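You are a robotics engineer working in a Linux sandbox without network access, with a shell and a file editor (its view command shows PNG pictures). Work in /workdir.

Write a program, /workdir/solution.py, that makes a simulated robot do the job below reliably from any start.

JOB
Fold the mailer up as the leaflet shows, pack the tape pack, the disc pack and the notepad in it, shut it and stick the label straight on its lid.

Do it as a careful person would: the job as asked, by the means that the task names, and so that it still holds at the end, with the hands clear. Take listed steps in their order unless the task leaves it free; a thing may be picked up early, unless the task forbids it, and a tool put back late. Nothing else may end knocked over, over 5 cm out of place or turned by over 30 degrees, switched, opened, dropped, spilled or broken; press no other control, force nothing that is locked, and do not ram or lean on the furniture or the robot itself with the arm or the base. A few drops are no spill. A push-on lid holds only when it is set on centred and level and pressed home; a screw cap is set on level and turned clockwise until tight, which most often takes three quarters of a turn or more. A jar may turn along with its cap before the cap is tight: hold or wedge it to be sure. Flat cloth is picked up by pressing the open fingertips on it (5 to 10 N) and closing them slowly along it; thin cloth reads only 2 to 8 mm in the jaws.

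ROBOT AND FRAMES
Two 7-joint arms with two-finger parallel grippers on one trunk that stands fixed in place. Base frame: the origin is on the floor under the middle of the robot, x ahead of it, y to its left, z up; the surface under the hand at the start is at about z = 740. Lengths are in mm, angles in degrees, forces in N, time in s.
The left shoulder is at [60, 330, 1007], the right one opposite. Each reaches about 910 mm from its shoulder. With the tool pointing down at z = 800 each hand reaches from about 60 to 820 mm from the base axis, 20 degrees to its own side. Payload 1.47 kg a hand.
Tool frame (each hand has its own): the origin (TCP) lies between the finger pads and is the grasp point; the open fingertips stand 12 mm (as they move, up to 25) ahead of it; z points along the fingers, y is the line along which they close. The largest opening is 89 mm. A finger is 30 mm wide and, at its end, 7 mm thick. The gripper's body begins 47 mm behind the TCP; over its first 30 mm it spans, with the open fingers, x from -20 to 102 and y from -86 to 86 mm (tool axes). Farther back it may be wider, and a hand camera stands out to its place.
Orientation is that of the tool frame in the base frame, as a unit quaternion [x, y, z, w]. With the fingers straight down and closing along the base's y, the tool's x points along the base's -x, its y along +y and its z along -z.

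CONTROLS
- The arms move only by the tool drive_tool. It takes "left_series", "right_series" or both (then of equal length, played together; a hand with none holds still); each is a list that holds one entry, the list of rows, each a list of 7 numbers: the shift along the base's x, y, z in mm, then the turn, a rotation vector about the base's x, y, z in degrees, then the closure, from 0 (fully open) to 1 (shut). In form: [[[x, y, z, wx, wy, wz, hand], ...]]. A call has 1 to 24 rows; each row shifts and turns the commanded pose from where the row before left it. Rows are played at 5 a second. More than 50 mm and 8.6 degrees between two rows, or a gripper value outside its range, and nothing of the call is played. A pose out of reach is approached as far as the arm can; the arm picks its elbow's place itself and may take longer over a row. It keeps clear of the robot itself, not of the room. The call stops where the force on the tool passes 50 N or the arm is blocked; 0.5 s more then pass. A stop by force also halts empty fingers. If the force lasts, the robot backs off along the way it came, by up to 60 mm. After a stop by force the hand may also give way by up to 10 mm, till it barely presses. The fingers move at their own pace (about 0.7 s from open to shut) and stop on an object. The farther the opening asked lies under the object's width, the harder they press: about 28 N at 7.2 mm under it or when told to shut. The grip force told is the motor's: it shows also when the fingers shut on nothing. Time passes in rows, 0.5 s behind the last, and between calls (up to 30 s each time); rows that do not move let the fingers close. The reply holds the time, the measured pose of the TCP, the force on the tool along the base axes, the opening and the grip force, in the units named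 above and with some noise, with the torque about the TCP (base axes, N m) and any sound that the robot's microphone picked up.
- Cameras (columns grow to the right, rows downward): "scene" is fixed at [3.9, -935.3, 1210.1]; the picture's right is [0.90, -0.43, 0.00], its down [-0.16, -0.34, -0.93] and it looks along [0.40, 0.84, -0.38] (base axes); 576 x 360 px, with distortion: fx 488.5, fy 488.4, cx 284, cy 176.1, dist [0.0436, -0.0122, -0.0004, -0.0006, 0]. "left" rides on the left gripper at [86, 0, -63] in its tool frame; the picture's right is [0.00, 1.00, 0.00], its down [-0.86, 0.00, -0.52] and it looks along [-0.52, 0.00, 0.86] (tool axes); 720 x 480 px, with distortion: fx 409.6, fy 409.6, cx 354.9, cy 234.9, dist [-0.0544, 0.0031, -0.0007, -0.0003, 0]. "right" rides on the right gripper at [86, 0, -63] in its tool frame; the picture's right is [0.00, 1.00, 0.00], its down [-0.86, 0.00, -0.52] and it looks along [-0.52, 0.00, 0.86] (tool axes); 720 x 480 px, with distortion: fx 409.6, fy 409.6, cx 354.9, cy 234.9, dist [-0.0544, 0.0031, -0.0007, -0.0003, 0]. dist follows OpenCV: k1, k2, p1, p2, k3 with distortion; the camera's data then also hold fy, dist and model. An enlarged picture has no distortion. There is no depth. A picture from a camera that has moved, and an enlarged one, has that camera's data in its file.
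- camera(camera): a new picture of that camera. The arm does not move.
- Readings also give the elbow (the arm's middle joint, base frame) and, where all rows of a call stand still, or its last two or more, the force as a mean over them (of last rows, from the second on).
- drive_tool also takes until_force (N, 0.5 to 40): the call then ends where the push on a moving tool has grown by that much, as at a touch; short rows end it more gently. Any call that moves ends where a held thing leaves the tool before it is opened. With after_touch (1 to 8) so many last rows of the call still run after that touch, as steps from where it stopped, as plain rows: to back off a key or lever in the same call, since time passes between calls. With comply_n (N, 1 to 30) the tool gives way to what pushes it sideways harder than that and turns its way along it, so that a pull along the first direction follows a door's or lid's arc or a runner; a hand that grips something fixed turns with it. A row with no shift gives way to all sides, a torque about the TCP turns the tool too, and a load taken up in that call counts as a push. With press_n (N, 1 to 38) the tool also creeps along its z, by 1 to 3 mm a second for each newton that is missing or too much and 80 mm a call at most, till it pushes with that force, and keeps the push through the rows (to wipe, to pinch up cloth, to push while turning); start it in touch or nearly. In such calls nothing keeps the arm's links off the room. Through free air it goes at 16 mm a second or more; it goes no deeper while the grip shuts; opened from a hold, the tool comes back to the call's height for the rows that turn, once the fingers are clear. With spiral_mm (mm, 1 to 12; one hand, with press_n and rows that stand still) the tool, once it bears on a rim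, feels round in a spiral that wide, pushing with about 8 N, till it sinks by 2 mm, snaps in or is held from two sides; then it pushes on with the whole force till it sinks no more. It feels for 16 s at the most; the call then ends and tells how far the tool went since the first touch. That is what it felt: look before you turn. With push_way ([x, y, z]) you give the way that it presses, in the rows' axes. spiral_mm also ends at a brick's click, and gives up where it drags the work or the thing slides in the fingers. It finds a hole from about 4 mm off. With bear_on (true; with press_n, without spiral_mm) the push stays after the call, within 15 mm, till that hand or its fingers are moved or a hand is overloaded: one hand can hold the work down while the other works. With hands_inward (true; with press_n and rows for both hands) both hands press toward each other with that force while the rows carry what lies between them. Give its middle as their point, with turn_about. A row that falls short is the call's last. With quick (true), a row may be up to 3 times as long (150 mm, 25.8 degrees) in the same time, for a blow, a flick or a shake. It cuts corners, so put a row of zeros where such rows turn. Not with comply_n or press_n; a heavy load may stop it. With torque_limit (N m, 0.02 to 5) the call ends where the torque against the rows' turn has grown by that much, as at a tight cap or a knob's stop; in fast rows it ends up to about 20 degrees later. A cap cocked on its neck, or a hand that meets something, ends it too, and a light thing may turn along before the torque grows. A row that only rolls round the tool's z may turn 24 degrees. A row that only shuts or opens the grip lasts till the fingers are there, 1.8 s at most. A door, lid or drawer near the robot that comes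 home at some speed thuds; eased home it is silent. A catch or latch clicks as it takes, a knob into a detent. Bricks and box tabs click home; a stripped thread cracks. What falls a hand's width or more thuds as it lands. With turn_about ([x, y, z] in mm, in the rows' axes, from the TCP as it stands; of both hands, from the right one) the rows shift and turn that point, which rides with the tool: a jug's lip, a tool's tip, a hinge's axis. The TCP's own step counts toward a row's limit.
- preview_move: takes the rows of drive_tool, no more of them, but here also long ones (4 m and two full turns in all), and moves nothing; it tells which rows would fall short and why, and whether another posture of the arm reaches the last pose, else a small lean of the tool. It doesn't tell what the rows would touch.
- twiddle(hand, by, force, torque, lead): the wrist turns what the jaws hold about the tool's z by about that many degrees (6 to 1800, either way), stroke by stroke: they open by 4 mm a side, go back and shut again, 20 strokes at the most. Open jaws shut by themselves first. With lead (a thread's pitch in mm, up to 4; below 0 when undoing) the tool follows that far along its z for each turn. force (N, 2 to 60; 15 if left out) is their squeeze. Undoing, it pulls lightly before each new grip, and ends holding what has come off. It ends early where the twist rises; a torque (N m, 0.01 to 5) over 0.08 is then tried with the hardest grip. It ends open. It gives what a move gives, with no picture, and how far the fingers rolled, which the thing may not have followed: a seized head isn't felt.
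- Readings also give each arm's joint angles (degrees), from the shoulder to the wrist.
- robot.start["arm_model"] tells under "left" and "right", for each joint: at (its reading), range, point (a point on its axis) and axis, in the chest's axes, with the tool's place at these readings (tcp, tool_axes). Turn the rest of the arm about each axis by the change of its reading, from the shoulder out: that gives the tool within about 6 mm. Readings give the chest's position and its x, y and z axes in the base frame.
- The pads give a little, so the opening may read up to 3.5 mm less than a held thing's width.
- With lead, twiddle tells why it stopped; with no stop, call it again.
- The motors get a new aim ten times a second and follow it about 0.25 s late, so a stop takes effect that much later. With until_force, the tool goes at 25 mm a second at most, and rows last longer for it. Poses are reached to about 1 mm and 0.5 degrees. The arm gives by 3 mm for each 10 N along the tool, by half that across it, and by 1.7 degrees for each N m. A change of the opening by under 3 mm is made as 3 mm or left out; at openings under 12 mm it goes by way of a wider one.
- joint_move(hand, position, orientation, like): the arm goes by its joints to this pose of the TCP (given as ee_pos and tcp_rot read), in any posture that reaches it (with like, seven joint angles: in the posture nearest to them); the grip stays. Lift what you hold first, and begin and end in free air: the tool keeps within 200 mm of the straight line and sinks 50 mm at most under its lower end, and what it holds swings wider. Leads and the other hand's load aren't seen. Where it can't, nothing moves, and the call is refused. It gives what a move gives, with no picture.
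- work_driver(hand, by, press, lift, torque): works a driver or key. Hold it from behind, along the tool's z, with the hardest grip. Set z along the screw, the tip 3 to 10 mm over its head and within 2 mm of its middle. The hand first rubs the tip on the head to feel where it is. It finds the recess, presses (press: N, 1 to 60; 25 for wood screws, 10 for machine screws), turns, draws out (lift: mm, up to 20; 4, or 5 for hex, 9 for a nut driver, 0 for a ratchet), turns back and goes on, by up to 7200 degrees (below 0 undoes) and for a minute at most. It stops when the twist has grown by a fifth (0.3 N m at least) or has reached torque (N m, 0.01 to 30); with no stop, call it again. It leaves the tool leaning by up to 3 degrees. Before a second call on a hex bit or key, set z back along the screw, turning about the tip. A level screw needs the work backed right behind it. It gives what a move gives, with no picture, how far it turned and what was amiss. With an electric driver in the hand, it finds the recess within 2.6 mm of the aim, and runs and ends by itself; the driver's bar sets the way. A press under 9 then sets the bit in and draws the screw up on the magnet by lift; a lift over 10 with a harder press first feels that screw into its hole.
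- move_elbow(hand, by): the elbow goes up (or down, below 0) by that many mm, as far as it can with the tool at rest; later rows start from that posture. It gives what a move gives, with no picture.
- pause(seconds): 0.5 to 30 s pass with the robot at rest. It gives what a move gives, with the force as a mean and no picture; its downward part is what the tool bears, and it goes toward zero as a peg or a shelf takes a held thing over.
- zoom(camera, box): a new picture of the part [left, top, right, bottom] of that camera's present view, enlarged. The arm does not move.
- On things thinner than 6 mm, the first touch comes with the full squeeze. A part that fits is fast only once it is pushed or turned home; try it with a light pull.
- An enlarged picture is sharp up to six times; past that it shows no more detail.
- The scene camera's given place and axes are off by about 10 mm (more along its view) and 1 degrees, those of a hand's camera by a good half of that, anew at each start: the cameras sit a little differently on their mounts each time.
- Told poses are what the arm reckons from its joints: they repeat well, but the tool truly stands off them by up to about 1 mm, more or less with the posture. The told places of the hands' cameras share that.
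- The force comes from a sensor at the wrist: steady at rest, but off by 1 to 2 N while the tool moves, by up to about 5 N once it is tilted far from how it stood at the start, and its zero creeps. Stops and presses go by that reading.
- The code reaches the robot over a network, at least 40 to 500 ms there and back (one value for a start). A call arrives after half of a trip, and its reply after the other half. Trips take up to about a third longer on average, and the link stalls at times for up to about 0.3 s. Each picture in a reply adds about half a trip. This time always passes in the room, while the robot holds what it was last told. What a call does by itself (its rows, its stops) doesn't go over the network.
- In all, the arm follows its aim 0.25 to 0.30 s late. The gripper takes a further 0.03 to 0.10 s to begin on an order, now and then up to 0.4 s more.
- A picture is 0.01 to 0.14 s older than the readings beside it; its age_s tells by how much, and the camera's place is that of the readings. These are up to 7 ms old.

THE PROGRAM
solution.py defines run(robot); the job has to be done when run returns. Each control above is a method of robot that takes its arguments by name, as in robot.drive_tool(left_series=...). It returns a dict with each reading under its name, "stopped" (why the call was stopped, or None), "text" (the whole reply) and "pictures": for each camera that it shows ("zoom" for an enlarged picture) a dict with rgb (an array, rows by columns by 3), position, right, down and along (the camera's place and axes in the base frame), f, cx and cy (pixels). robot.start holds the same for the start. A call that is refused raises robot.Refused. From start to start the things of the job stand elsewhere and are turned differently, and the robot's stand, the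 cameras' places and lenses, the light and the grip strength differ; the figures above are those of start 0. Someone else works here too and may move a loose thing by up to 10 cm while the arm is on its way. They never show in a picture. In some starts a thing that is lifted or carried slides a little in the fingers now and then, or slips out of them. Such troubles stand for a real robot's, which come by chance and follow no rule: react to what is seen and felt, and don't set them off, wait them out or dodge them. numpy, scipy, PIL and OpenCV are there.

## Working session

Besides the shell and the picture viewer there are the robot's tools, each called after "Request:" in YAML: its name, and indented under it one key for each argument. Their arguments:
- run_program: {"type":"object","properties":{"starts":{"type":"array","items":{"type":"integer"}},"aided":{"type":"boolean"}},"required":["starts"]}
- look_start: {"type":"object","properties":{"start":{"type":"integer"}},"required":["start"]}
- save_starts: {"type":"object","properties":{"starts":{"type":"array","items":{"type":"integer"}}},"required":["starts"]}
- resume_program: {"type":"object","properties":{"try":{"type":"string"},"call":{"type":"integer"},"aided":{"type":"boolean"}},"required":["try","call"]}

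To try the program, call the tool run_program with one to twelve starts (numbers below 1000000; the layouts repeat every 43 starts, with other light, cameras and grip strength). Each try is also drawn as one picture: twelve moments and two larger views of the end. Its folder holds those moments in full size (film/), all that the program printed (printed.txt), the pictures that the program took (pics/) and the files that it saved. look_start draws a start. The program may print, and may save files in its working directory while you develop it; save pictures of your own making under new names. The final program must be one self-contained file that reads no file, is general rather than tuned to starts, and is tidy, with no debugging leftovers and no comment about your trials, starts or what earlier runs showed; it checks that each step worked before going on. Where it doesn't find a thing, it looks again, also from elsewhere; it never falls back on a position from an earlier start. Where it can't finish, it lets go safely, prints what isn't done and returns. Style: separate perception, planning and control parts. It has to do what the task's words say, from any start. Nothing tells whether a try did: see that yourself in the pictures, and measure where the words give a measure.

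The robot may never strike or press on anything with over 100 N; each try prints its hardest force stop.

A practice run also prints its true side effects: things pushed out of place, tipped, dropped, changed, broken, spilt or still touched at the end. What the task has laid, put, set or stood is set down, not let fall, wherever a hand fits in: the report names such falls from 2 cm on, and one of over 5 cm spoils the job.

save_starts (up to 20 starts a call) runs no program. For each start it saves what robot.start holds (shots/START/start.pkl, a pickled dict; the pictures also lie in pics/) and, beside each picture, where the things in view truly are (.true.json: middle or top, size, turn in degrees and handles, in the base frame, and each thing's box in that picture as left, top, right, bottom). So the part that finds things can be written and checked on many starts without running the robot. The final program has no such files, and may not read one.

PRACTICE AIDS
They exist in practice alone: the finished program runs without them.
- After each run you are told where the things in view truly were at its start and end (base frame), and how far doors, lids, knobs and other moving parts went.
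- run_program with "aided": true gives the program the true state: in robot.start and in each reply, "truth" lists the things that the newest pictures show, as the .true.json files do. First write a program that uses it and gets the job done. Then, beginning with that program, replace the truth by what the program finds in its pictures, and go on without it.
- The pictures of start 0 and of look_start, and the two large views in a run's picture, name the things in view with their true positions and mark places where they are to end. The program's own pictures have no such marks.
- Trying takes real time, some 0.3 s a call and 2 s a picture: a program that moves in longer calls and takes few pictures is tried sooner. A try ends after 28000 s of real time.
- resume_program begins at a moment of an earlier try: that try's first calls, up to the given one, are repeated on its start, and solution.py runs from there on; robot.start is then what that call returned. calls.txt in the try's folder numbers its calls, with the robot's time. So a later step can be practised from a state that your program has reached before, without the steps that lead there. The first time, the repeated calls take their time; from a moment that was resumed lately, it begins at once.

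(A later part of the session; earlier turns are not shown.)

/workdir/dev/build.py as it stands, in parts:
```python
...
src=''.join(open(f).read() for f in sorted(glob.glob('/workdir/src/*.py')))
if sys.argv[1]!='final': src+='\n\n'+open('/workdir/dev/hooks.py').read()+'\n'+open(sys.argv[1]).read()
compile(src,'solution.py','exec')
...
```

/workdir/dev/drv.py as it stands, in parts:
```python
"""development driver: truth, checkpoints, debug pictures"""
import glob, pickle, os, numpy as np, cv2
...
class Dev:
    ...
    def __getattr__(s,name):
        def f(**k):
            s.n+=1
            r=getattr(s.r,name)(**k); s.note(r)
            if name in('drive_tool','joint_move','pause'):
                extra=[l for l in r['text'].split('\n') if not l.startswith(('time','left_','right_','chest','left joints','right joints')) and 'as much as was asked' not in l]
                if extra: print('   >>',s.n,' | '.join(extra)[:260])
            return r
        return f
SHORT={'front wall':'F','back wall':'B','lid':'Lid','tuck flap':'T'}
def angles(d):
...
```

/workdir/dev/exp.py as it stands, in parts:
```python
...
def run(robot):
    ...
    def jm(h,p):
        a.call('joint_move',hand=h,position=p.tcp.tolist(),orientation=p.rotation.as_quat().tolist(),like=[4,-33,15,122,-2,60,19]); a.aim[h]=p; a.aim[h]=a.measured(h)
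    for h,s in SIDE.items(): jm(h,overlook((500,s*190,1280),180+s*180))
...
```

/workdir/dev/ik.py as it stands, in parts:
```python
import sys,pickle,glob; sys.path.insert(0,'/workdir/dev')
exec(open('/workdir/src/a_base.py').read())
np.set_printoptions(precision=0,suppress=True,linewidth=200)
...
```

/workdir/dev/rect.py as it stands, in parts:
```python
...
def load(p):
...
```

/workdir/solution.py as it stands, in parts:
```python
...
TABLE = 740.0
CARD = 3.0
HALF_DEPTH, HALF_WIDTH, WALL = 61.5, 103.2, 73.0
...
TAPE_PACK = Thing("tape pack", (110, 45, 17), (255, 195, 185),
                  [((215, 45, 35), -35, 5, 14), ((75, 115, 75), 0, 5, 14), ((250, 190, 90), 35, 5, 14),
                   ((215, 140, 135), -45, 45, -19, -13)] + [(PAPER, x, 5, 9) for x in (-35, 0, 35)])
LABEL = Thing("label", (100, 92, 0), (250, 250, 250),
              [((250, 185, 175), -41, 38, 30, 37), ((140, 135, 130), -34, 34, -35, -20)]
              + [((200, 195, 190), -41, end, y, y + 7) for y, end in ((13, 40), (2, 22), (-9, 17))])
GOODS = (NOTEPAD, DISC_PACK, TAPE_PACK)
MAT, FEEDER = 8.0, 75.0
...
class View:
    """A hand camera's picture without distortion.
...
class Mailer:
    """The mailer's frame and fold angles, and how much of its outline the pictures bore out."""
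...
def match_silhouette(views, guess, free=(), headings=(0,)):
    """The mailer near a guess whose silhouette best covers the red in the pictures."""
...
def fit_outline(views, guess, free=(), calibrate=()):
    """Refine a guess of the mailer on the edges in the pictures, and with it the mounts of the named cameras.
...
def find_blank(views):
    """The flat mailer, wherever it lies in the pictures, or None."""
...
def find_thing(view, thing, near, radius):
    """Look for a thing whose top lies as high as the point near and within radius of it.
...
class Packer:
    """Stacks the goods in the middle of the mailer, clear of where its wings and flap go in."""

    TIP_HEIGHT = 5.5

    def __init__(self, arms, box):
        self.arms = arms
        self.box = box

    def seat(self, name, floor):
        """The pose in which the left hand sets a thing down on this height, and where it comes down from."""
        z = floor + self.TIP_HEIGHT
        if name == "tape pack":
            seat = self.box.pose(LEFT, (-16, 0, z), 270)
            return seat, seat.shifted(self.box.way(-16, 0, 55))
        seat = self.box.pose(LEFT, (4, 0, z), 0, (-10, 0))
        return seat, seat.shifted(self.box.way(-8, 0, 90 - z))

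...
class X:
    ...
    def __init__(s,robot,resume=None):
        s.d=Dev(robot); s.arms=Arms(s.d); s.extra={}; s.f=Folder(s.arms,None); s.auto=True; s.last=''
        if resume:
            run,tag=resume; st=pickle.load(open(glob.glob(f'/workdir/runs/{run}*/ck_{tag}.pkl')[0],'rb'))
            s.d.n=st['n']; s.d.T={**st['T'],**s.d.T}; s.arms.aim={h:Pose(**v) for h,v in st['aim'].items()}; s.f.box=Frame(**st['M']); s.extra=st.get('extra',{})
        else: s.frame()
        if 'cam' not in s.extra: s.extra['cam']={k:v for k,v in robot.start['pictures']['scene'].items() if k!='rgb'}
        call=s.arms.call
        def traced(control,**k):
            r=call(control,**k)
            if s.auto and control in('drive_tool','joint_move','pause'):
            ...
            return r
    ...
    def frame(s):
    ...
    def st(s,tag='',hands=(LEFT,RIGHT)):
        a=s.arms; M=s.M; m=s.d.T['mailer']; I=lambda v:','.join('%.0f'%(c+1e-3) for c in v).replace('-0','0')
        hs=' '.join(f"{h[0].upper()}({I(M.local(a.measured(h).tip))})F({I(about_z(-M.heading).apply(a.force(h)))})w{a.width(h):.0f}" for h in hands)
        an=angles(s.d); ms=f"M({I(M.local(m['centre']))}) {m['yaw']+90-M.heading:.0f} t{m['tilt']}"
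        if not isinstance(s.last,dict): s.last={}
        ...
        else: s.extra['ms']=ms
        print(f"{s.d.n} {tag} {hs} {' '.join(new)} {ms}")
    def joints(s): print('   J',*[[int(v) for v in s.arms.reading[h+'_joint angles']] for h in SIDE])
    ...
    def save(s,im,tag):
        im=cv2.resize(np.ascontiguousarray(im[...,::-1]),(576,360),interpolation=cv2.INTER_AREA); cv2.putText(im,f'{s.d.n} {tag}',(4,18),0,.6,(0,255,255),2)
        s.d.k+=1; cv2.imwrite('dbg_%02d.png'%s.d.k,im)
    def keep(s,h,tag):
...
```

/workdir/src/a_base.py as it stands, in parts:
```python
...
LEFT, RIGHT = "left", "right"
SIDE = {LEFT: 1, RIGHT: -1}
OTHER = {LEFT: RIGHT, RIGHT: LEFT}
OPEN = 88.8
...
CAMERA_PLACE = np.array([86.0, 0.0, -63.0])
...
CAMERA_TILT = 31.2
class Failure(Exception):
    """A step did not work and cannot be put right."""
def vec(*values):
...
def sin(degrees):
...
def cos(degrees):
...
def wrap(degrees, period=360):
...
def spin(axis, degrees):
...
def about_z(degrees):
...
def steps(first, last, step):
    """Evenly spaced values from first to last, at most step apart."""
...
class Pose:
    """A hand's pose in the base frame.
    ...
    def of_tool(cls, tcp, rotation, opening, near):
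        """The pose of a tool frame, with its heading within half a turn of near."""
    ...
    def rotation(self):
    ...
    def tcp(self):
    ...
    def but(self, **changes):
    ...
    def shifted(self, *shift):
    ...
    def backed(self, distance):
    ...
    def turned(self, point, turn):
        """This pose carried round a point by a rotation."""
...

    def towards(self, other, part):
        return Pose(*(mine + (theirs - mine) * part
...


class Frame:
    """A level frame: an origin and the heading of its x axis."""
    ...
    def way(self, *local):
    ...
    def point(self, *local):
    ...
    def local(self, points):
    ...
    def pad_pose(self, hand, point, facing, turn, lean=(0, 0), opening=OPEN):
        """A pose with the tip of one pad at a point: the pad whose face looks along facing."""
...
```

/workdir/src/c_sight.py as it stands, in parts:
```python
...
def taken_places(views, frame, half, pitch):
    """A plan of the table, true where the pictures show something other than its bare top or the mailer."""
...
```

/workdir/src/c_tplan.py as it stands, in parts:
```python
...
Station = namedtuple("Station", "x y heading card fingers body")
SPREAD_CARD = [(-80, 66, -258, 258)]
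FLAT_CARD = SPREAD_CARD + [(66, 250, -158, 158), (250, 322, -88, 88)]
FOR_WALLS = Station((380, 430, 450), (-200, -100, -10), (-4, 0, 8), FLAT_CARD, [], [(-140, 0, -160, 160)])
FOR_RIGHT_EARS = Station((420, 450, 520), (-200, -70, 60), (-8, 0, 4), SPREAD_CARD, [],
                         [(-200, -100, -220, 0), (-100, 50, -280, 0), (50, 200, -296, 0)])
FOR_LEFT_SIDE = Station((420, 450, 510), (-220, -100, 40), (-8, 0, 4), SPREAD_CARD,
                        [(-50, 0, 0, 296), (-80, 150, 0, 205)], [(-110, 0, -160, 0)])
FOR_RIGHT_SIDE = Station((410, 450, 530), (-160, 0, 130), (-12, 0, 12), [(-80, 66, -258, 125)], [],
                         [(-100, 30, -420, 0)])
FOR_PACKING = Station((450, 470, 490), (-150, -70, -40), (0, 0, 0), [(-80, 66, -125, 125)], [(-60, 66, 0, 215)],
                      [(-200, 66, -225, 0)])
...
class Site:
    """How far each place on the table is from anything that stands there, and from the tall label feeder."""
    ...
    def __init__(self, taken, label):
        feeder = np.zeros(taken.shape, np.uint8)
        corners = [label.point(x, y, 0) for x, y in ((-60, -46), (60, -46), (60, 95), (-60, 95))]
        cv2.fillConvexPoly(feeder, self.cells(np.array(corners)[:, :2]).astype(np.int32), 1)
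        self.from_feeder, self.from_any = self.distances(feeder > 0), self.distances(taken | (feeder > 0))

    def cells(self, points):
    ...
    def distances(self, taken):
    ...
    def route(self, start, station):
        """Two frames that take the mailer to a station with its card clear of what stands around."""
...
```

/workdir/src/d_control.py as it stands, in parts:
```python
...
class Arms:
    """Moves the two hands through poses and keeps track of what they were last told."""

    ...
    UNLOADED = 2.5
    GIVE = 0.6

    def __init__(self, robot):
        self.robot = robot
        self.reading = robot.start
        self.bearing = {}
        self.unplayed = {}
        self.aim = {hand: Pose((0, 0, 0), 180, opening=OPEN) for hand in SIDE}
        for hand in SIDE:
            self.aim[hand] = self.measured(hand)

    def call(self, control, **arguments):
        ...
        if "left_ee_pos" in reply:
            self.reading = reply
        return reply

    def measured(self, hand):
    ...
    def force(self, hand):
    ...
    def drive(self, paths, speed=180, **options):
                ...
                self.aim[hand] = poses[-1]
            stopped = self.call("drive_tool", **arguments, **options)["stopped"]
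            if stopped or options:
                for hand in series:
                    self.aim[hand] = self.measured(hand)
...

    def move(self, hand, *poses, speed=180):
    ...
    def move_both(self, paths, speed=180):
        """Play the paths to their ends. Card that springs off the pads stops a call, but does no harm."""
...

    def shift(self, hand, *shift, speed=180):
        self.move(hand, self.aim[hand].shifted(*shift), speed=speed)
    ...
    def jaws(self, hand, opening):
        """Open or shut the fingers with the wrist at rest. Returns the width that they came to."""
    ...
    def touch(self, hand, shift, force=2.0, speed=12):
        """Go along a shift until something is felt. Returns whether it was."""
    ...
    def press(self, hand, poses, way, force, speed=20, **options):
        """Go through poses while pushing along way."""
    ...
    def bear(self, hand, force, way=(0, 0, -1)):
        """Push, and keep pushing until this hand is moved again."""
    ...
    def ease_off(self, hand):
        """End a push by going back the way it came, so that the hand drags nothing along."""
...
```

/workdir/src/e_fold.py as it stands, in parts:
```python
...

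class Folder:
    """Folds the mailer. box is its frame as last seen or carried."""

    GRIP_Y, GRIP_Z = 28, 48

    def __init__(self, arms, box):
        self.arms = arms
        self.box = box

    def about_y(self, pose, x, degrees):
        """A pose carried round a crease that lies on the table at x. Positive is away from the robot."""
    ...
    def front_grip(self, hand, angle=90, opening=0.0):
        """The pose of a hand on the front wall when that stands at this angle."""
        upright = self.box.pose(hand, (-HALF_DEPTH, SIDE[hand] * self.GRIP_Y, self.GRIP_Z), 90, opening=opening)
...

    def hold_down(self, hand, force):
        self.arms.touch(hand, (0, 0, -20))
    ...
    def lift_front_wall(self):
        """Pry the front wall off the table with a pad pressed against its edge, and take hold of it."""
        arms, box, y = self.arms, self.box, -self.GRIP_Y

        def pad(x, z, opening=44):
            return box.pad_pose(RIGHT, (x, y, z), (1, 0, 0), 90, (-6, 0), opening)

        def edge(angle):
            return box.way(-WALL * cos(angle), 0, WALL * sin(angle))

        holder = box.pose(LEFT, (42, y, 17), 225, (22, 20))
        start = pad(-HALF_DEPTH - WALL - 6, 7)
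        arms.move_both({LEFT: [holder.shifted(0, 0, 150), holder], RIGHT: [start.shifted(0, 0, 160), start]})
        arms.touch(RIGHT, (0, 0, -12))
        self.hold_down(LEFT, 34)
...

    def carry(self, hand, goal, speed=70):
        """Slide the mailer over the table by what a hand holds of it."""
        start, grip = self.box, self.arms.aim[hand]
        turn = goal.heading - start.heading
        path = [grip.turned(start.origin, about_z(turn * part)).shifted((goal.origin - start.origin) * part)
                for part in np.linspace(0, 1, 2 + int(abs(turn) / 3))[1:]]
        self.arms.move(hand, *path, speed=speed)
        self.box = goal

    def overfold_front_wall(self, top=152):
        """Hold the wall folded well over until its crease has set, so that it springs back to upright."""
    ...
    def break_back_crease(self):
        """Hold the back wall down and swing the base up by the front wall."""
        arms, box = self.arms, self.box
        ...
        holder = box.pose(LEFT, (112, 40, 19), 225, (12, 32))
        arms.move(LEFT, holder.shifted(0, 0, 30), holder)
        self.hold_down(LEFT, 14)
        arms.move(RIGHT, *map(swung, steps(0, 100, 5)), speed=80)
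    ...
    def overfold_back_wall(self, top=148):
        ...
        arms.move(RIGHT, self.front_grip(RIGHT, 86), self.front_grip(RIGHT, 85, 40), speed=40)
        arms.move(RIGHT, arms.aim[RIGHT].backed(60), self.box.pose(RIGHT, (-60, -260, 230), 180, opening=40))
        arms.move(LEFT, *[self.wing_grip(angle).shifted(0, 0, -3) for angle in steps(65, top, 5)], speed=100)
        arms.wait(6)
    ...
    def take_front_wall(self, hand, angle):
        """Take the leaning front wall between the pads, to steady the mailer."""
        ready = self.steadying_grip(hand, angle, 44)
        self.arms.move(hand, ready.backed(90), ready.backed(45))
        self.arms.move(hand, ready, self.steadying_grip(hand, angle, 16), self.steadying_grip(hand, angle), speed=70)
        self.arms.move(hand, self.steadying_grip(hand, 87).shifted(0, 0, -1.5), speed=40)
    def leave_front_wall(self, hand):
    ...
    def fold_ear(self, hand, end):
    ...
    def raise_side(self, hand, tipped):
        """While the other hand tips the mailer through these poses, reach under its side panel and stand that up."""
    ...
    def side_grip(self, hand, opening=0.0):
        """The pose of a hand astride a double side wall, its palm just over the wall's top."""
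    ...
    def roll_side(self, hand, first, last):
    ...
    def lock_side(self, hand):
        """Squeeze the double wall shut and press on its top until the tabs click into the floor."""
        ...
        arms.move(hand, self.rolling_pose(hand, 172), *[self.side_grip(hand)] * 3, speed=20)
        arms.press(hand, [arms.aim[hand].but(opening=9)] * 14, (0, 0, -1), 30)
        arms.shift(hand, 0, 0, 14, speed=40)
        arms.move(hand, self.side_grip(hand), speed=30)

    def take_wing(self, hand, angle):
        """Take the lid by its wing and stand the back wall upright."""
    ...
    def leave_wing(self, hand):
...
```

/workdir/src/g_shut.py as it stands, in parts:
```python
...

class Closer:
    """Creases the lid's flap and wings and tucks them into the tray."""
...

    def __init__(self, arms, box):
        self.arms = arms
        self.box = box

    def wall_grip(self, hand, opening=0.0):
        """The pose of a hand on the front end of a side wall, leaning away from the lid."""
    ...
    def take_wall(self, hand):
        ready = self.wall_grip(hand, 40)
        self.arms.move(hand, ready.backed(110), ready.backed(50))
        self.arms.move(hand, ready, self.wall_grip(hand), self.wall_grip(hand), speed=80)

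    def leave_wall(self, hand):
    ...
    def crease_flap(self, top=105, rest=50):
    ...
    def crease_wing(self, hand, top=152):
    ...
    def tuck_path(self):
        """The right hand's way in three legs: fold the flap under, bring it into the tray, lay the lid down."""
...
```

View /workdir/v/m.png

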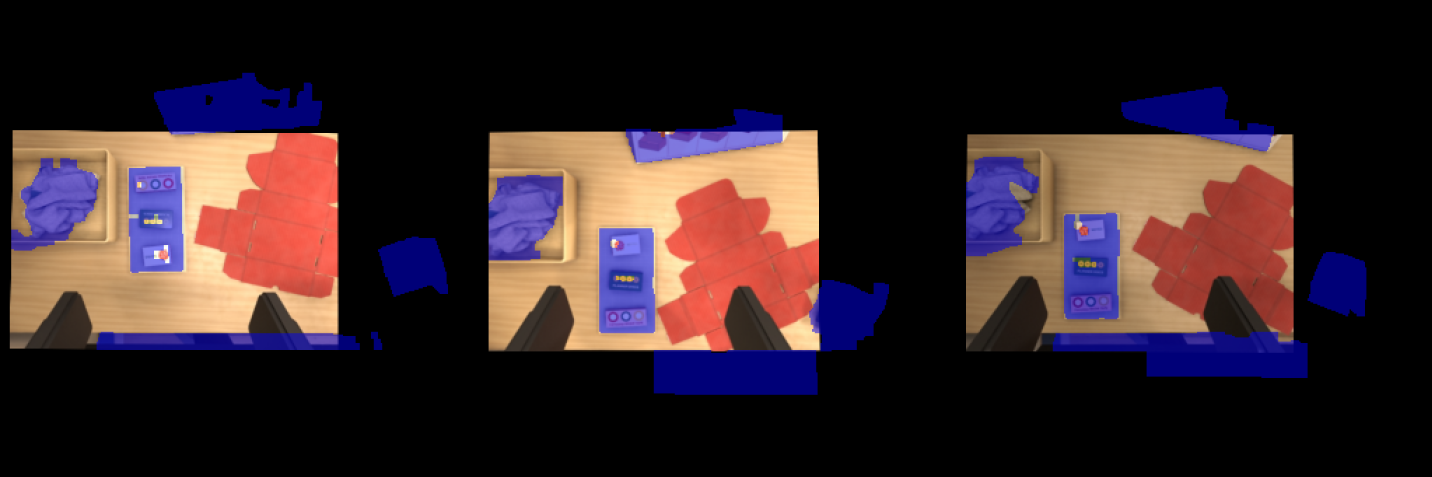

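```bash
cd /workdir && python3 - <<'E'
def edit(f,*pairs):
    s=open(f).read()
    for a,b in pairs:
        assert s.count(a)==1,(f,a,s.count(a))
        s=s.replace(a,b)
    open(f,'w').write(s)
edit('src/c_tplan.py',
('SPREAD_CARD = [(-80, 66, -258, 258)]','SPREAD_CARD = [(-60, 60, -256, 256), (-85, 0, -100, 100)]'),
('[(-80, 66, -258, 125)]','[(-60, 60, -256, 0), (-85, 62, -100, 125)]'),
('''        feeder = np.zeros(taken.shape, np.uint8)
        corners = [label.point(x, y, 0) for x, y in ((-60, -46), (60, -46), (60, 95), (-60, 95))]
        cv2.fillConvexPoly(feeder, self.cells(np.array(corners)[:, :2]).astype(np.int32), 1)
        self.from_feeder, self.from_any = self.distances(feeder > 0), self.distances(taken | (feeder > 0))
''','''        def feeder(front):
            corners = np.array([label.point(x, y, 0) for x, y in ((-58, front), (58, front), (58, 93), (-58, 93))])
            return cv2.fillConvexPoly(np.zeros(taken.shape, np.uint8), self.cells(corners[:, :2]).astype(np.int32), 1) > 0

        self.from_feeder = self.distances(feeder(-44))
        self.from_any = self.distances((taken & (self.from_feeder > 50)) | feeder(-21))
'''))
edit('src/d_control.py',
('''    GIVE = 0.6
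''','''    GIVE = 0.6
    POSTURE = [4, -33, 15, 122, -2, 60, 19]
    CLEAR = TABLE + 300
'''),
('''        self.unplayed = {}
''','''        self.unplayed = {}
        self.clicks = 0
'''),
('''            self.reading = reply
''','''            self.reading = reply
        self.clicks += sum(line.count("click") for line in reply["text"].splitlines() if "heard" in line)
'''),
('''            stopped = self.call("drive_tool", **arguments, **options)["stopped"]
            if stopped or options:
''','''            reply = self.call("drive_tool", **arguments, **options)
            stopped = reply["stopped"]
            if not stopped and "out of reach" in reply["text"]:
                if any(self.measured(hand).apart(self.aim[hand]) > 8 for hand in series):
                    stopped = "out of reach"
            if stopped or options:
'''),
('''    def shift(self''','''    def swing(self, hand, pose):
        """Go to a pose in free air by the joints, into a posture from which the wrist rolls freely either way."""
        self.call("joint_move", hand=hand, position=pose.tcp.tolist(), orientation=pose.rotation.as_quat().tolist(),
                  like=self.POSTURE)
        self.aim[hand] = pose.but(opening=self.aim[hand].opening)
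        self.aim[hand] = self.measured(hand)

    def travel(self, hand, pose, clear=CLEAR):
        """Go to a pose by a way that is at least as high as clear."""
        raised = [end.shifted(0, 0, max(clear - end.tip[2], 0)) for end in (self.aim[hand], pose)]
        self.move(hand, *raised, pose, speed=230)

    def park(self, hand):
        turn = np.clip(SIDE[hand] * (self.aim[hand].heading - 180), 45, 225)
        self.travel(hand, Frame((0, 0, 0), 0).pose(hand, (430, SIDE[hand] * 470, self.CLEAR), turn, opening=self.aim[hand].opening))

    def shift(self'''))
edit('src/a_base.py',
('''    def towards(self''','''    def apart(self, other):
        """How far two poses differ, with a degree counted as two millimetres."""
        return np.linalg.norm(self.tip - other.tip) + 2 * np.degrees((self.rotation * other.rotation.inv()).magnitude())

    def towards(self'''))
edit('src/e_fold.py',
('''class Folder:
    """Folds the mailer. box is its frame as last seen or carried."""

    GRIP_Y, GRIP_Z = 28, 48

    def __init__(self, arms, box):
        self.arms = arms
        self.box = box
''','''class Folder(Work):
    """Folds the blank into a tray with its lid standing open."""

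    GRIP_Y, GRIP_Z = 28, 48
'''),
('''        arms, box, y = self.arms, self.box, -self.GRIP_Y

        def pad(x, z, opening=44):
            return box.pad_pose(''','''        arms, y = self.arms, -self.GRIP_Y

        def pad(x, z, opening=44):
            return self.box.pad_pose('''),
('''            return box.way(-WALL * cos(angle), 0, WALL * sin(angle))

        holder = box.pose(LEFT, (42, y, 17), 225, (22, 20))
        start = pad(-HALF_DEPTH - WALL - 6, 7)
        arms.move_both({LEFT: [holder.shifted(0, 0, 150), holder], RIGHT: [start.shifted(0, 0, 160), start]})
''','''            return self.box.way(-WALL * cos(angle), 0, WALL * sin(angle))

        def stance(height):
            return {LEFT: self.box.pose(LEFT, (42, y, 17 + height), 225, (22, 20)), RIGHT: pad(-HALF_DEPTH - WALL - 6, 7 + height)}

        arms.travel(RIGHT, stance(150)[RIGHT])
        arms.travel(LEFT, stance(150)[LEFT])
        for height in (150, 50):
            self.hover(RIGHT, lambda: stance(height))
        arms.move_both({hand: [pose] for hand, pose in stance(0).items()})
        box = self.box
'''),
('''    def carry(self, hand, goal, speed=70):
        """Slide the mailer over the table by what a hand holds of it."""
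        start, grip = self.box, self.arms.aim[hand]
        turn = goal.heading - start.heading
        path = [grip.turned(start.origin, about_z(turn * part)).shifted((goal.origin - start.origin) * part)
                for part in np.linspace(0, 1, 2 + int(abs(turn) / 3))[1:]]
        self.arms.move(hand, *path, speed=speed)
        self.box = goal
''','''    def carry(self, hand, station):
        """Slide the mailer over the table to a station by what a hand holds of it."""
        path = [self.arms.aim[hand]]
        for goal in self.site.route(self.box, station):
            start, grip = self.box, path[-1]
            turn = goal.heading - start.heading
            path += [grip.turned(start.origin, about_z(turn * part)).shifted((goal.origin - start.origin) * part)
                     for part in np.linspace(0, 1, 2 + int(abs(turn) / 3))[1:]]
            self.eyes.mailer.frame = goal
        self.arms.move(hand, *path[1:], speed=70)
'''),
('''        arms.move(LEFT, holder.shifted(0, 0, 30), holder)
''','''        arms.travel(LEFT, holder, TABLE + 150)
'''),
('''        arms.move(RIGHT, arms.aim[RIGHT].backed(60), self.box.pose(RIGHT, (-60, -260, 230), 180, opening=40))
''','''        arms.move(RIGHT, arms.aim[RIGHT].backed(60), self.box.pose(RIGHT, (-60, -260, 230), 180, opening=40))
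'''),
('''        self.arms.move(hand, ready.backed(90), ready.backed(45))
''','''        self.arms.travel(hand, ready.backed(90))
        self.arms.move(hand, ready.backed(45))
'''),
('''        arms.press(hand, [arms.aim[hand].but(opening=9)] * 14, (0, 0, -1), 30)
        arms.shift(hand, 0, 0, 14, speed=40)
        arms.move(hand, self.side_grip(hand), speed=30)
''','''        arms.press(hand, [arms.aim[hand].but(opening=9)] * 14, (0, 0, -1), 30)
        arms.jaws(hand, 26)
        arms.move(hand, self.side_grip(hand, 26), speed=30)
        self.folded({f"{hand} {part}": 90 for part in ("outer", "top", "inner")})
'''))
s=open('src/e_fold.py').read()
s+='''
    def take_up_front_wall(self):
        self.lift_front_wall()
        self.folded({"front": 90})
        self.arms.move(LEFT, self.arms.aim[LEFT].backed(100))
        self.arms.park(LEFT)
        self.carry(RIGHT, FOR_WALLS)
        self.eyes.check_mailer(LEFT)

    def stand_up_walls(self):
        self.break_back_crease()
        self.overfold_front_wall()
        self.overfold_back_wall()
        self.folded({"front": 86, "back": 85})
        self.arms.park(RIGHT)
        self.eyes.check_mailer(LEFT, ("front", "back", "lid"))

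    def fold_ears(self, hand, station):
        holder = OTHER[hand]
        self.take_front_wall(holder, self.folds["front"])
        self.carry(holder, station)
        self.folded({"front": 87})
        self.eyes.check_mailer(hand, ("back", "lid"))
        self.arms.move(hand, self.arms.aim[hand].but(opening=0).shifted(0, SIDE[hand] * 100, 0))
        for end, name in ((1, "back"), (-1, "front")):
            self.fold_ear(hand, end)
            self.folded({f"{hand} {name} ear": 88})

    def fold_right_ears(self):
        self.fold_ears(RIGHT, FOR_RIGHT_EARS)
        self.leave_front_wall(LEFT)
        self.arms.park(LEFT)
        self.eyes.check_mailer(RIGHT, ("front", "back", "lid"))

    def fold_left_ears(self):
        self.fold_ears(LEFT, FOR_LEFT_SIDE)

    def fold_left_side(self):
        level = self.arms.aim[RIGHT]
        self.raise_side(LEFT, [self.about_y(level, HALF_DEPTH, angle) for angle in steps(0, 24, 4)])
        self.roll_side(LEFT, 0, 90)
        self.folded({"left outer": 88, "left top": 45, "left inner": 45})
        self.leave_front_wall(RIGHT)
        self.eyes.check_mailer(RIGHT, ("back", "lid"))
        self.take_wing(RIGHT, self.folds["back"])
        self.roll_side(LEFT, 90, 165)
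        self.lock_side(LEFT)
        self.folded({"front": 90, "back": 88})
        self.arms.move(LEFT, self.side_grip(LEFT), speed=30)
        self.leave_wing(RIGHT)

    def fold_right_side(self):
        arms = self.arms
        arms.park(RIGHT)
        self.carry(LEFT, FOR_RIGHT_SIDE)
        self.eyes.check_mailer(RIGHT, ("back", "lid"))
        arms.park(RIGHT)
        level, edge = arms.aim[LEFT], self.box.point(0, HALF_WIDTH + CARD / 2, 0)
        self.raise_side(RIGHT, [level.turned(edge, spin(self.box.way(-1, 0, 0), angle)) for angle in steps(0, 9, 3)])
        self.roll_side(RIGHT, 0, 165)
        self.lock_side(RIGHT)
        self.folded({"back": 90})
        arms.move(RIGHT, arms.aim[RIGHT].backed(90))
        arms.park(RIGHT)
        self.carry(LEFT, FOR_PACKING)
        arms.move(LEFT, self.side_grip(LEFT, 26), speed=40)
        arms.move(LEFT, arms.aim[LEFT].backed(110))
        self.eyes.check_mailer(LEFT, ("lid",))
'''
open('src/e_fold.py','w').write(s)
edit('src/g_shut.py',
('class Closer:','class Closer(Work):'),
('''
    def __init__(self, arms, box):
        self.arms = arms
        self.box = box
''',''),
('''        self.arms.move(hand, ready.backed(110), ready.backed(50))
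''','''        self.arms.travel(hand, ready.backed(110))
        self.arms.move(hand, ready.backed(50))
'''))
open('src/g_shut.py','a').write('''
    def crease_flap_and_wings(self):
        arms = self.arms
        self.eyes.check_mailer(LEFT, ("lid",))
        arms.travel(LEFT, self.box.pose(LEFT, (-60, 240, 240), 270))
        self.take_wall(RIGHT)
        self.crease_flap()
        self.crease_wing(LEFT)
        self.leave_wall(RIGHT)
        arms.move(RIGHT, self.box.pose(RIGHT, (-60, -240, 240), 270))
        arms.move(LEFT, self.box.pose(LEFT, (-80, 200, 200), 0))
        self.take_wall(LEFT)
        self.crease_wing(RIGHT)
        self.leave_wall(LEFT)
        arms.park(LEFT)
        self.folded({"flap": 51, "left wing": 85, "right wing": 85})
        self.eyes.check_mailer(RIGHT, ("lid", "flap", "left wing", "right wing"))

    def shut(self):
        arms = self.arms
        fold, lower, lay = self.tuck_path()
        arms.travel(RIGHT, fold[0].shifted(0, 0, 40))
        arms.move(RIGHT, *fold, speed=60)
        arms.move(RIGHT, *lower, *lay, speed=50)
        arms.move(RIGHT, arms.aim[RIGHT].shifted(0, 0, 50).but(opening=80), speed=60)
        self.folded({"lid": 76, "flap": 100, "left wing": 90, "right wing": 90})
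        self.eyes.check_mailer(RIGHT, ("lid",))
        arms.move(RIGHT, self.box.pose(RIGHT, (-40, 0, 130), 180, opening=70))
        arms.move(RIGHT, self.box.pose(RIGHT, (-40, 0, 80), 180, opening=70), speed=30)
        arms.press(RIGHT, [arms.aim[RIGHT]] * 10, (0, 0, -1), 10)
        arms.shift(RIGHT, 0, 0, 40, speed=40)
        self.folded({"lid": 90, "flap": 90})
        self.eyes.check_mailer(RIGHT, ("lid",))
''')
E
cat > src/d_eyes.py <<'E'


# ---------------------------------------------------------------- control: looking

def overlook(hand, point, turn, lean=CAMERA_TILT, heading=0):
    """The pose that puts a hand's camera at a point. With the full lean it looks straight down."""
    heading += 180 + SIDE[hand] * turn
    pose = Pose((0, 0, 0), heading, (-lean * cos(heading), -lean * sin(heading)), OPEN)
    return pose.shifted(point - pose.tcp - pose.rotation.apply(CAMERA_PLACE))


class Eyes:
    """Takes the hand cameras to where they see, and keeps what was last known of the mailer and the things."""

    SURE = 0.55

    def __init__(self, arms):
        self.arms = arms
        self.mounts = {hand: np.zeros(6) for hand in SIDE}
        self.mailer = None
        self.places = {}

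    def view(self, hand, pose=None):
        if pose:
            self.arms.travel(hand, pose)
        picture = self.arms.call("camera", camera=hand)["pictures"][hand]
        return View(picture, hand, self.mounts[hand], self.arms.width(hand))

    def survey(self):
        """Find the blank, and the cameras' true mounts by seeing it from several sides. Returns the pictures."""
        for x in (490, 420, 600):
            views = [self.view(hand, overlook(hand, vec(x, side * 200, 1280), 180)) for hand, side in SIDE.items()]
            blank = find_blank(views)
            if not blank:
                continue
            middle = blank.frame.point(70, 0, 0)
            for hand, side in SIDE.items():
                self.arms.park(OTHER[hand])
                views += [self.view(hand, pose) for pose in (
                    overlook(hand, middle + (0, 0, 440), 180), overlook(hand, middle + (0, 0, 400), 90),
                    overlook(hand, middle + (-190, side * 50, 370), 20, 0))]
            self.mailer, mounts = fit_outline(views, blank, calibrate=list(SIDE))
            if self.mailer.agreement > 0.8:
                self.mounts = mounts
                for view in views:
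                    view.mount = mounts[view.hand]
                return views
        raise Failure("the flat mailer was not found")

    def fit_mailer(self, view, free=(), headings=(0,)):
        """The mailer as a picture shows it: near where it was, or else wherever it has got to."""
        near = fit_outline([view], self.mailer, free)[0]
        if near.agreement > 0.85:
            return near
        moved = fit_outline([view], match_silhouette([view], self.mailer, free, headings), free)[0]
        return max(near, moved, key=lambda mailer: mailer.agreement)

    def check_mailer(self, hand, free=()):
        """Look at the mailer from a hand's own side, and take over its place and the angles of the free folds."""
        side = SIDE[hand]
        for place, turn in (((10, side * 200, 400), 270), ((90, side * 190, 420), 245), ((-50, side * 250, 440), 270)):
            box = self.mailer.frame
            seen = self.fit_mailer(self.view(hand, overlook(hand, box.point(place), turn, 0, box.heading)), free, (0, -25, 25))
            if seen.agreement > 0.6:
                self.mailer = seen
                return
        raise Failure("the mailer does not have the shape that it should have by now")

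    def spot(self, view, thing, near, radius, floors):
        """The frame of a thing's top, if a picture shows it lying on one of the floors near a point."""
        for floor in floors:
            sureness, place = find_thing(view, thing, vec(*near[:2], TABLE + floor + thing.size[2]), radius)
            if sureness > self.SURE:
                self.places[thing.name] = place
                return place
        return None

    def search(self, hand, thing, floors):
        """Look for a thing from above, first where it was last seen and then all over this hand's side."""
        side = SIDE[hand]
        spots = [(x, side * y) for y in (330, 120, 480) for x in (400, 560)]
        if thing.name in self.places:
            spots.insert(0, self.places[thing.name].origin[:2])
        for x, y in spots:
            view = self.view(hand, overlook(hand, vec(max(x, 330), y - side * 60, TABLE + 400), 90, 20))
            if place := self.spot(view, thing, (x, y), 280, floors):
                return place
        raise Failure(f"the {thing.name} was not found")


class Work:
    """What all steps of the job share."""

    def __init__(self, arms, eyes, site):
        self.arms, self.eyes, self.site = arms, eyes, site

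    @property
    def box(self):
        return self.eyes.mailer.frame

    @property
    def folds(self):
        return self.eyes.mailer.folds

    def folded(self, angles):
        self.folds.update(angles)

    def hover(self, hand, stance):
        """Take up a stance over the mailer, and again if this hand's camera shows it to have been moved."""
        for _ in range(3):
            self.arms.move_both({mover: [pose] for mover, pose in stance().items()})
            seen = self.eyes.fit_mailer(self.eyes.view(hand), headings=(0, -25, 25))
            if seen.agreement < 0.6:
                self.arms.park(OTHER[hand])
                self.eyes.check_mailer(hand)
            else:
                moved = np.linalg.norm(seen.frame.origin - self.box.origin)
                self.eyes.mailer = seen
                if moved < 6:
                    return
        raise Failure("the mailer does not stay in its place")
E
cat > src/f_pack.py <<'E'


# ---------------------------------------------------------------- control: packing

class Packer(Work):
    """Stacks the goods in the middle of the mailer, clear of where its wings and flap go in."""

    TIP_HEIGHT = 5.5
    FLOORS = (MAT, 0)

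    @staticmethod
    def lean(thing):
        return 0 if thing is TAPE_PACK else 10

    def seat(self, thing, floor):
        """The pose in which the left hand sets a thing down on this height, and where it comes down from."""
        z = floor + self.TIP_HEIGHT
        if thing is TAPE_PACK:
            seat = self.box.pose(LEFT, (-16, 0, z), 270)
            return seat, seat.shifted(self.box.way(-16, 0, 55))
        seat = self.box.pose(LEFT, (4, 0, z), 0, (-self.lean(thing), 0))
        return seat, seat.shifted(self.box.way(-8, 0, 90 - z))

    def astride(self, thing, place):
        """The pose of the open left hand that grips a thing across its width when it shuts."""
        _, width, height = thing.size
        heading, lean = 315 + wrap(place.heading - 315, 180), self.lean(thing)
        grip = Pose(place.point(0, 0, self.TIP_HEIGHT - height), heading, (lean * cos(heading), lean * sin(heading)), width)
        return Pose.of_tool(grip.tcp, grip.rotation, width + 24, heading)

    def pick(self, thing):
        """Returns whether the thing is in the left hand."""
        arms, eyes, width = self.arms, self.eyes, thing.size[1]
        place = eyes.places.get(thing.name) or eyes.search(LEFT, thing, self.FLOORS)
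        arms.travel(LEFT, self.astride(thing, place).shifted(0, 0, 150), TABLE + 160)
        place = eyes.spot(eyes.view(LEFT), thing, place.origin, 130, self.FLOORS) or eyes.search(LEFT, thing, self.FLOORS)
        arms.travel(LEFT, self.astride(thing, place).shifted(0, 0, 45), TABLE)
        place = eyes.spot(eyes.view(LEFT), thing, place.origin, 20, self.FLOORS)
        if not place:
            return False
        wide = self.astride(thing, place)
        arms.move(LEFT, wide.shifted(0, 0, 25), wide, speed=70)
        arms.jaws(LEFT, width - 3)
        arms.shift(LEFT, 0, 0, 150)
        return True

    def put(self, thing, floor):
        arms, width = self.arms, thing.size[1]
        seat, above = (pose.but(opening=width - 3) for pose in self.seat(thing, floor))
        arms.move(LEFT, above.but(tip=self.box.point(-60, 80, 150)), above.shifted(0, 0, 30))
        arms.move(LEFT, above, seat.shifted(0, 0, 6), speed=90)
        arms.touch(LEFT, (0, 0, -12), 2.5)
        arms.jaws(LEFT, width + 10)
        arms.move(LEFT, arms.aim[LEFT].shifted(0, 0, 16), above.but(opening=width + 10), speed=90)
        arms.move(LEFT, arms.aim[LEFT].but(tip=self.box.point(-60, 80, 150)))

    def pack(self):
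        floor = CARD
        for thing in GOODS:
            if not any(self.pick(thing) for _ in range(3)):
                raise Failure(f"the {thing.name} could not be picked up")
            self.put(thing, floor)
            view = self.eyes.view(LEFT, overlook(LEFT, self.box.point(-30, 20, 330), 200, 31, self.box.heading))
            self.eyes.spot(view, thing, self.box.origin, 80, (floor,))
            floor += thing.size[2]
E
cat > src/h_label.py <<'E'


# ---------------------------------------------------------------- control: the label

class Labeller(Work):
    """Peels the label off its feeder by a corner and lays it on the lid.

    A label's frame here has x toward the top of its print.
    """

    SLANT = 65
    LID_TOP = 75

    def grip(self, label, opening=0.0):
        """The right hand, lying level, on the label's overhanging right corner."""
        return label.pose(RIGHT, (-49, -37, 1.5), 270 - self.SLANT, vec(cos(self.SLANT), sin(self.SLANT)) * -87, opening)

    def find(self):
        """The label's frame on its feeder, as seen from close above."""
        eyes = self.eyes
        place = eyes.places[LABEL.name]
        for _ in range(3):
            view = eyes.view(RIGHT, overlook(RIGHT, place.point(0, 0, 240), 110))
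            if seen := eyes.spot(view, LABEL, place.origin, 40, (FEEDER,)):
                return Frame(seen.origin, seen.heading + 90)
            place = eyes.search(RIGHT, LABEL, (FEEDER,))
        raise Failure("the label was not found")

    def peel(self):
        arms, label = self.arms, self.find()
        ready, grip = self.grip(label, 18).backed(35), self.grip(label)
        arms.move(RIGHT, ready.shifted(0, 0, 120), ready)
        self.eyes.view(RIGHT)
        arms.move(RIGHT, self.grip(label, 18), speed=40)
        arms.move(RIGHT, grip, grip, grip)
        path = []
        for z in steps(2, 40, 2):
            ahead = z * z / 60 if z < 20 else 6.7 + 0.6 * (z - 20)
            path.append(grip.shifted(label.way(0.9 * ahead, 0.4 * ahead, z)))
        arms.move(RIGHT, *path, speed=20)
        arms.shift(RIGHT, 0, 0, 60, speed=50)

    @property
    def goal(self):
        return Frame(self.box.point(0, -20, self.LID_TOP), self.box.heading)

    def laying(self, height):
        """The right hand at this height over the lid, such that the drooping label unrolls onto its place."""
        goal, slack = self.goal, min(height / 52, 1) ** 2
        grip = self.grip(goal)
        dip = spin(goal.way(-0.7, 0.7, 0), np.interp(height, (13, 50), (15, 0)))
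        return grip.turned(grip.tip, dip).shifted(goal.way(11 * slack, 8 * slack, height))

    def dabber(self, x, y, height):
        return self.goal.pose(LEFT, (x, y, height), 225, (6, 6))

    def lay(self):
        """Lay the label down, and hold it there while the right hand draws its finger out from under the glue."""
        arms, goal = self.arms, self.goal
        arms.move(RIGHT, self.laying(100), speed=100)
        arms.move(RIGHT, self.laying(70), speed=50)
        self.eyes.view(LEFT, overlook(LEFT, goal.point(20, 60, 250), 90, 25, goal.heading))
        arms.move(RIGHT, *map(self.laying, steps(65, 13, 4)), speed=25)
        arms.move(LEFT, self.dabber(28, 42, 92), self.dabber(8, 12, 12))
        arms.touch(LEFT, (0, 0, -20))
        arms.bear(LEFT, 16)
        arms.move(RIGHT, arms.aim[RIGHT].but(opening=14).shifted(0, 0, 7), speed=25)
        arms.shift(RIGHT, goal.way(-29, -29, 0), speed=20)
        arms.ease_off(LEFT)
        arms.move(RIGHT, arms.aim[RIGHT].backed(30).shifted(0, 0, 80))
        arms.park(RIGHT)

    def press_on(self):
        for x, y in ((0, -32), (-32, -32), (-32, 0), (-32, 32), (0, 32), (32, 32), (32, 0), (32, -32)):
            self.arms.move(LEFT, self.dabber(x, y, 22), self.dabber(x, y, 8), speed=120)
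            self.arms.touch(LEFT, (0, 0, -16), 5, 25)
            self.arms.move(LEFT, self.dabber(x, y, 22), speed=120)
        view = self.eyes.view(LEFT, overlook(LEFT, self.goal.point(0, 0, 260), 180, CAMERA_TILT, self.box.heading))
        self.eyes.spot(view, LABEL, self.goal.origin, 60, (self.LID_TOP,))
        self.arms.park(LEFT)
E
cat > src/z_run.py <<'E'


# ---------------------------------------------------------------- the job

def take_stock(robot, arms, eyes):
    """Look the table over. Returns the site as planning sees it."""
    for hand in (LEFT, RIGHT, LEFT):
        try:
            arms.swing(hand, overlook(hand, vec(490, SIDE[hand] * 200, 1280), 180))
        except robot.Refused:
            continue
    views = eyes.survey()
    for thing in GOODS:
        eyes.spot(views[0], thing, (480, 300), 330, (MAT,))
    label = eyes.spot(views[1], LABEL, (430, -430), 260, (FEEDER,)) or eyes.search(RIGHT, LABEL, (FEEDER,))
    return Site(taken_places(views, Site.FRAME, Site.HALF, Site.PITCH), label)


def job(arms, eyes, site):
    """The steps in their order, each under the name of what it gets done."""
    folder, packer, closer, labeller = (kind(arms, eyes, site) for kind in (Folder, Packer, Closer, Labeller))
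    return [folder.take_up_front_wall, folder.stand_up_walls, folder.fold_right_ears, folder.fold_left_ears,
            folder.fold_left_side, folder.fold_right_side, packer.pack, closer.crease_flap_and_wings, closer.shut,
            labeller.peel, labeller.lay, labeller.press_on]


def run(robot):
    arms = Arms(robot)
    eyes = Eyes(arms)
    for step in job(arms, eyes, take_stock(robot, arms, eyes)):
        step()
E
cp dev/hooks.py dev/hooks_old.py
cat > dev/hooks.py <<'E'
import sys,traceback; sys.path.insert(0,'/workdir/dev')
from drv import *
KINDS={k.__name__:k for k in (Pose,Frame,Mailer,Site)}
def plain(o):
    if type(o).__name__ in KINDS: return ('#',type(o).__name__,plain(vars(o)))
    return {k:plain(v) for k,v in o.items()} if isinstance(o,dict) else o
def unplain(o):
    if isinstance(o,tuple) and len(o)==3 and isinstance(o[0],str) and o[0]=='#':
        r=object.__new__(KINDS[o[1]]); r.__dict__.update(unplain(o[2])); return r
    return {k:unplain(v) for k,v in o.items()} if isinstance(o,dict) else o
I=lambda v:','.join('%.0f'%(c+1e-3) for c in v).replace('-0','0')
TN={'front':'front wall','back':'back wall','lid':'lid','flap':'tuck flap','left wing':'left lid wing','right wing':'right lid wing'}
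class X:
    """dev context: logs to log.txt, keeps looks, checkpoints after each step"""
    def __init__(s,robot,resume=None,truth=False):
        s.d=Dev(robot); s.log=open('log.txt','w',buffering=1); s.d.log=s.log; s.arms=a=Arms(s.d); s.eyes=e=Eyes(a); s.site=None; s.last={}; s.ms=''; s.next=0; s.use_truth=truth
        s.cam={k:v for k,v in robot.start['pictures']['scene'].items() if k!='rgb'} if 'scene' in robot.start.get('pictures',{}) else None
        if resume:
            st=pickle.load(open(glob.glob(f'/workdir/runs/{resume[0]}*/ck_{resume[1]}.pkl')[0],'rb')); T=st.pop('T'); st=unplain(st)
            s.d.n=st['n']; s.d.T={**T,**s.d.T}; a.aim=st['aim']; a.bearing=st['bearing']; e.mounts,e.mailer,e.places=st['mounts'],st['mailer'],st['places']; s.site=st['site']; s.next=st['next']; s.cam=st['cam']
        call,view,fit,spot=a.call,e.view,e.fit_mailer,e.spot
        def who():
            fr=sys._getframe(2)
            while fr.f_locals.get('self') in(a,e) or fr.f_code.co_name in('hold_down','hover','traced','kept','fitted','spotted','<listcomp>','<genexpr>'): fr=fr.f_back
            return fr.f_code.co_name[:12]
        def traced(control,**k):
            r=call(control,**k)
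            if control in('drive_tool','joint_move','pause'): s.st(who(),[h for h in SIDE if h+'_series' in k or k.get('hand')==h])
            return r
        def kept(hand,pose=None):
            if pose: a.travel(hand,pose)
            p=a.call('camera',camera=hand)['pictures'][hand]
            pickle.dump(dict(pic=p,hand=hand,tag=who(),T=s.d.T,seen=s.d.seen,mounts=e.mounts,mailer=plain(e.mailer),reading={k:v for k,v in a.reading.items() if k not in('pictures','truth')}),open('look_%03d_%s.pkl'%(s.d.n,who()),'wb'))
            return View(p,hand,e.mounts[hand],a.width(hand))
        def fitted(v,free=(),*r,**k):
            m=fit(v,free,*r,**k); T=s.d.T; t=s.true_frame()
            if t:
                s.say(s.d.n,'SEE',who(),'ag %.2f'%m.agreement,'err',m.frame.local(t.origin)[:2],'%.1f'%wrap(t.heading-m.frame.heading),'moved',I(e.mailer.frame.local(m.frame.origin)[:2]),*['%s %.0f/%.0f'%(n,m.folds[n],T.get('mailer '+TN[n],{}).get('now',-99)) for n in free if n in TN])
                if s.use_truth: m=Mailer(t,{**e.mailer.folds,**{n:T['mailer '+TN[n]]['now'] for n in free if 'mailer '+TN[n] in T}},1)
            else: s.say(s.d.n,'SEE',who(),'ag %.2f'%m.agreement,'moved',I(e.mailer.frame.local(m.frame.origin)[:2]),*['%s %.0f'%(n,m.folds[n]) for n in free])
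            return m
        def spotted(v,thing,*r):
            p=spot(v,thing,*r); t=s.d.T.get(thing.name)
            s.say(s.d.n,'SPOT',who(),thing.name,p and ((p.origin[:2]-t['centre'][:2],'%.1f'%wrap(p.heading-t['yaw'])) if t else (I(e.mailer.frame.local(p.origin)),'%.1f'%wrap(p.heading-e.mailer.frame.heading))))
            return p
        a.call,e.view,e.fit_mailer,e.spot=traced,kept,fitted,spotted
    def say(s,*t): print(*t,file=s.log)
    @property
    def M(s): return s.eyes.mailer.frame if s.eyes.mailer else Frame((0,0,740),0)
    def ck(s,tag):
        e=s.eyes; pickle.dump(dict(T=s.d.T,**plain(dict(n=s.d.n,aim=s.arms.aim,bearing=s.arms.bearing,mounts=e.mounts,mailer=e.mailer,places=e.places,site=s.site,next=s.next,cam=s.cam))),open(f'ck_{tag}.pkl','wb')); s.say('CK',tag,s.d.n,'t',s.arms.reading['time'],'box',I(s.M.origin[:2]),'%.0f'%s.M.heading)
    def true_frame(s):
        m=s.d.T.get('mailer'); return m and Frame((m['centre'][0],m['centre'][1],740),m['yaw']+90)
    def st(s,tag='',hands=(LEFT,RIGHT)):
        a=s.arms; M=s.M; m=s.d.T.get('mailer'); new=[]
        hs=' '.join(f"{h[0].upper()}({I(M.local(a.measured(h).tip))})F({I(about_z(-M.heading).apply(a.force(h)))})w{a.width(h):.0f}" for h in hands)
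        ms=f"M({I(M.local(m['centre']))}) {m['yaw']+90-M.heading:.0f} t{m['tilt']}" if m else ''
        an=dict(re.split('[=?]',t) for t in angles(s.d).split())
        for k in {**s.last,**an}:
            v=float(an.get(k,0))
            if abs(v-s.last.get(k,0))>=2: new.append('%s=%.0f'%(k,v)); s.last[k]=v
        if ms==s.ms: ms=''
        else: s.ms=ms
        s.say(f"{s.d.n} {tag} {hs} {' '.join(new)} {ms}")
    def snap(s,tag='',size=260,at=(0,0,60)):
        c=s.cam; v=s.M.point(at)-c['position']; z=v@c['along']; u=c['cx']+c['f']*(v@c['right'])/z; w=c['cy']+c['f']*(v@c['down'])/z; r=min(size*c['f']/z,287)
        u=np.clip(u,r,576-r); w=np.clip(w,r*.625,360-r*.625)
        s.save(s.arms.call('zoom',camera='scene',box=[int(u-r),int(w-r*.625),int(u+r),int(w+r*.625)])['pictures']['zoom']['rgb'],tag)
    def hand(s,h,tag=''): s.save(s.arms.call('camera',camera=h)['pictures'][h]['rgb'],tag)
    def save(s,im,tag):
        im=cv2.resize(np.ascontiguousarray(im[...,::-1]),(576,360),interpolation=cv2.INTER_AREA); cv2.putText(im,f'{s.d.n} {tag}',(4,18),0,.6,(0,255,255),2)
        s.d.k+=1; cv2.imwrite('dbg_%02d.png'%s.d.k,im)
    def go(s,last=99):
        try:
            if not s.site: s.site=take_stock(s.d,s.arms,s.eyes); s.say('mounts',s.eyes.mounts,'ag',s.eyes.mailer.agreement); s.ck('0')
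            for k,step in list(enumerate(job(s.arms,s.eyes,s.site)))[s.next:last]:
                s.say('==',step.__name__); step(); s.next=k+1; s.ck(str(k+1))
            print('DONE',s.next)
        except Exception as err:
            tb=traceback.extract_tb(err.__traceback__); print('FAILED',s.d.n,type(err).__name__,err,[f.name for f in tb][1:]); s.say('FAILED',err,traceback.format_exc() if not isinstance(err,Failure) else ''); s.snap('fail',200)
E
python3 - <<'E'
s=open('/workdir/dev/drv.py').read()
s=s.replace("if extra: print('   >>',s.n,' | '.join(extra)[:260])","if extra: print('   >>',s.n,' | '.join(extra)[:260],file=s.log)")
open('/workdir/dev/drv.py','w').write(s)
E
echo 'def run(robot): X(robot,truth=True).go()' > dev/exp.py; python3 dev/build.py dev/exp.py && python3 -m pyflakes solution.py 2>&1 | head -5
```

```text
python3.13: No module named pyflakes
```

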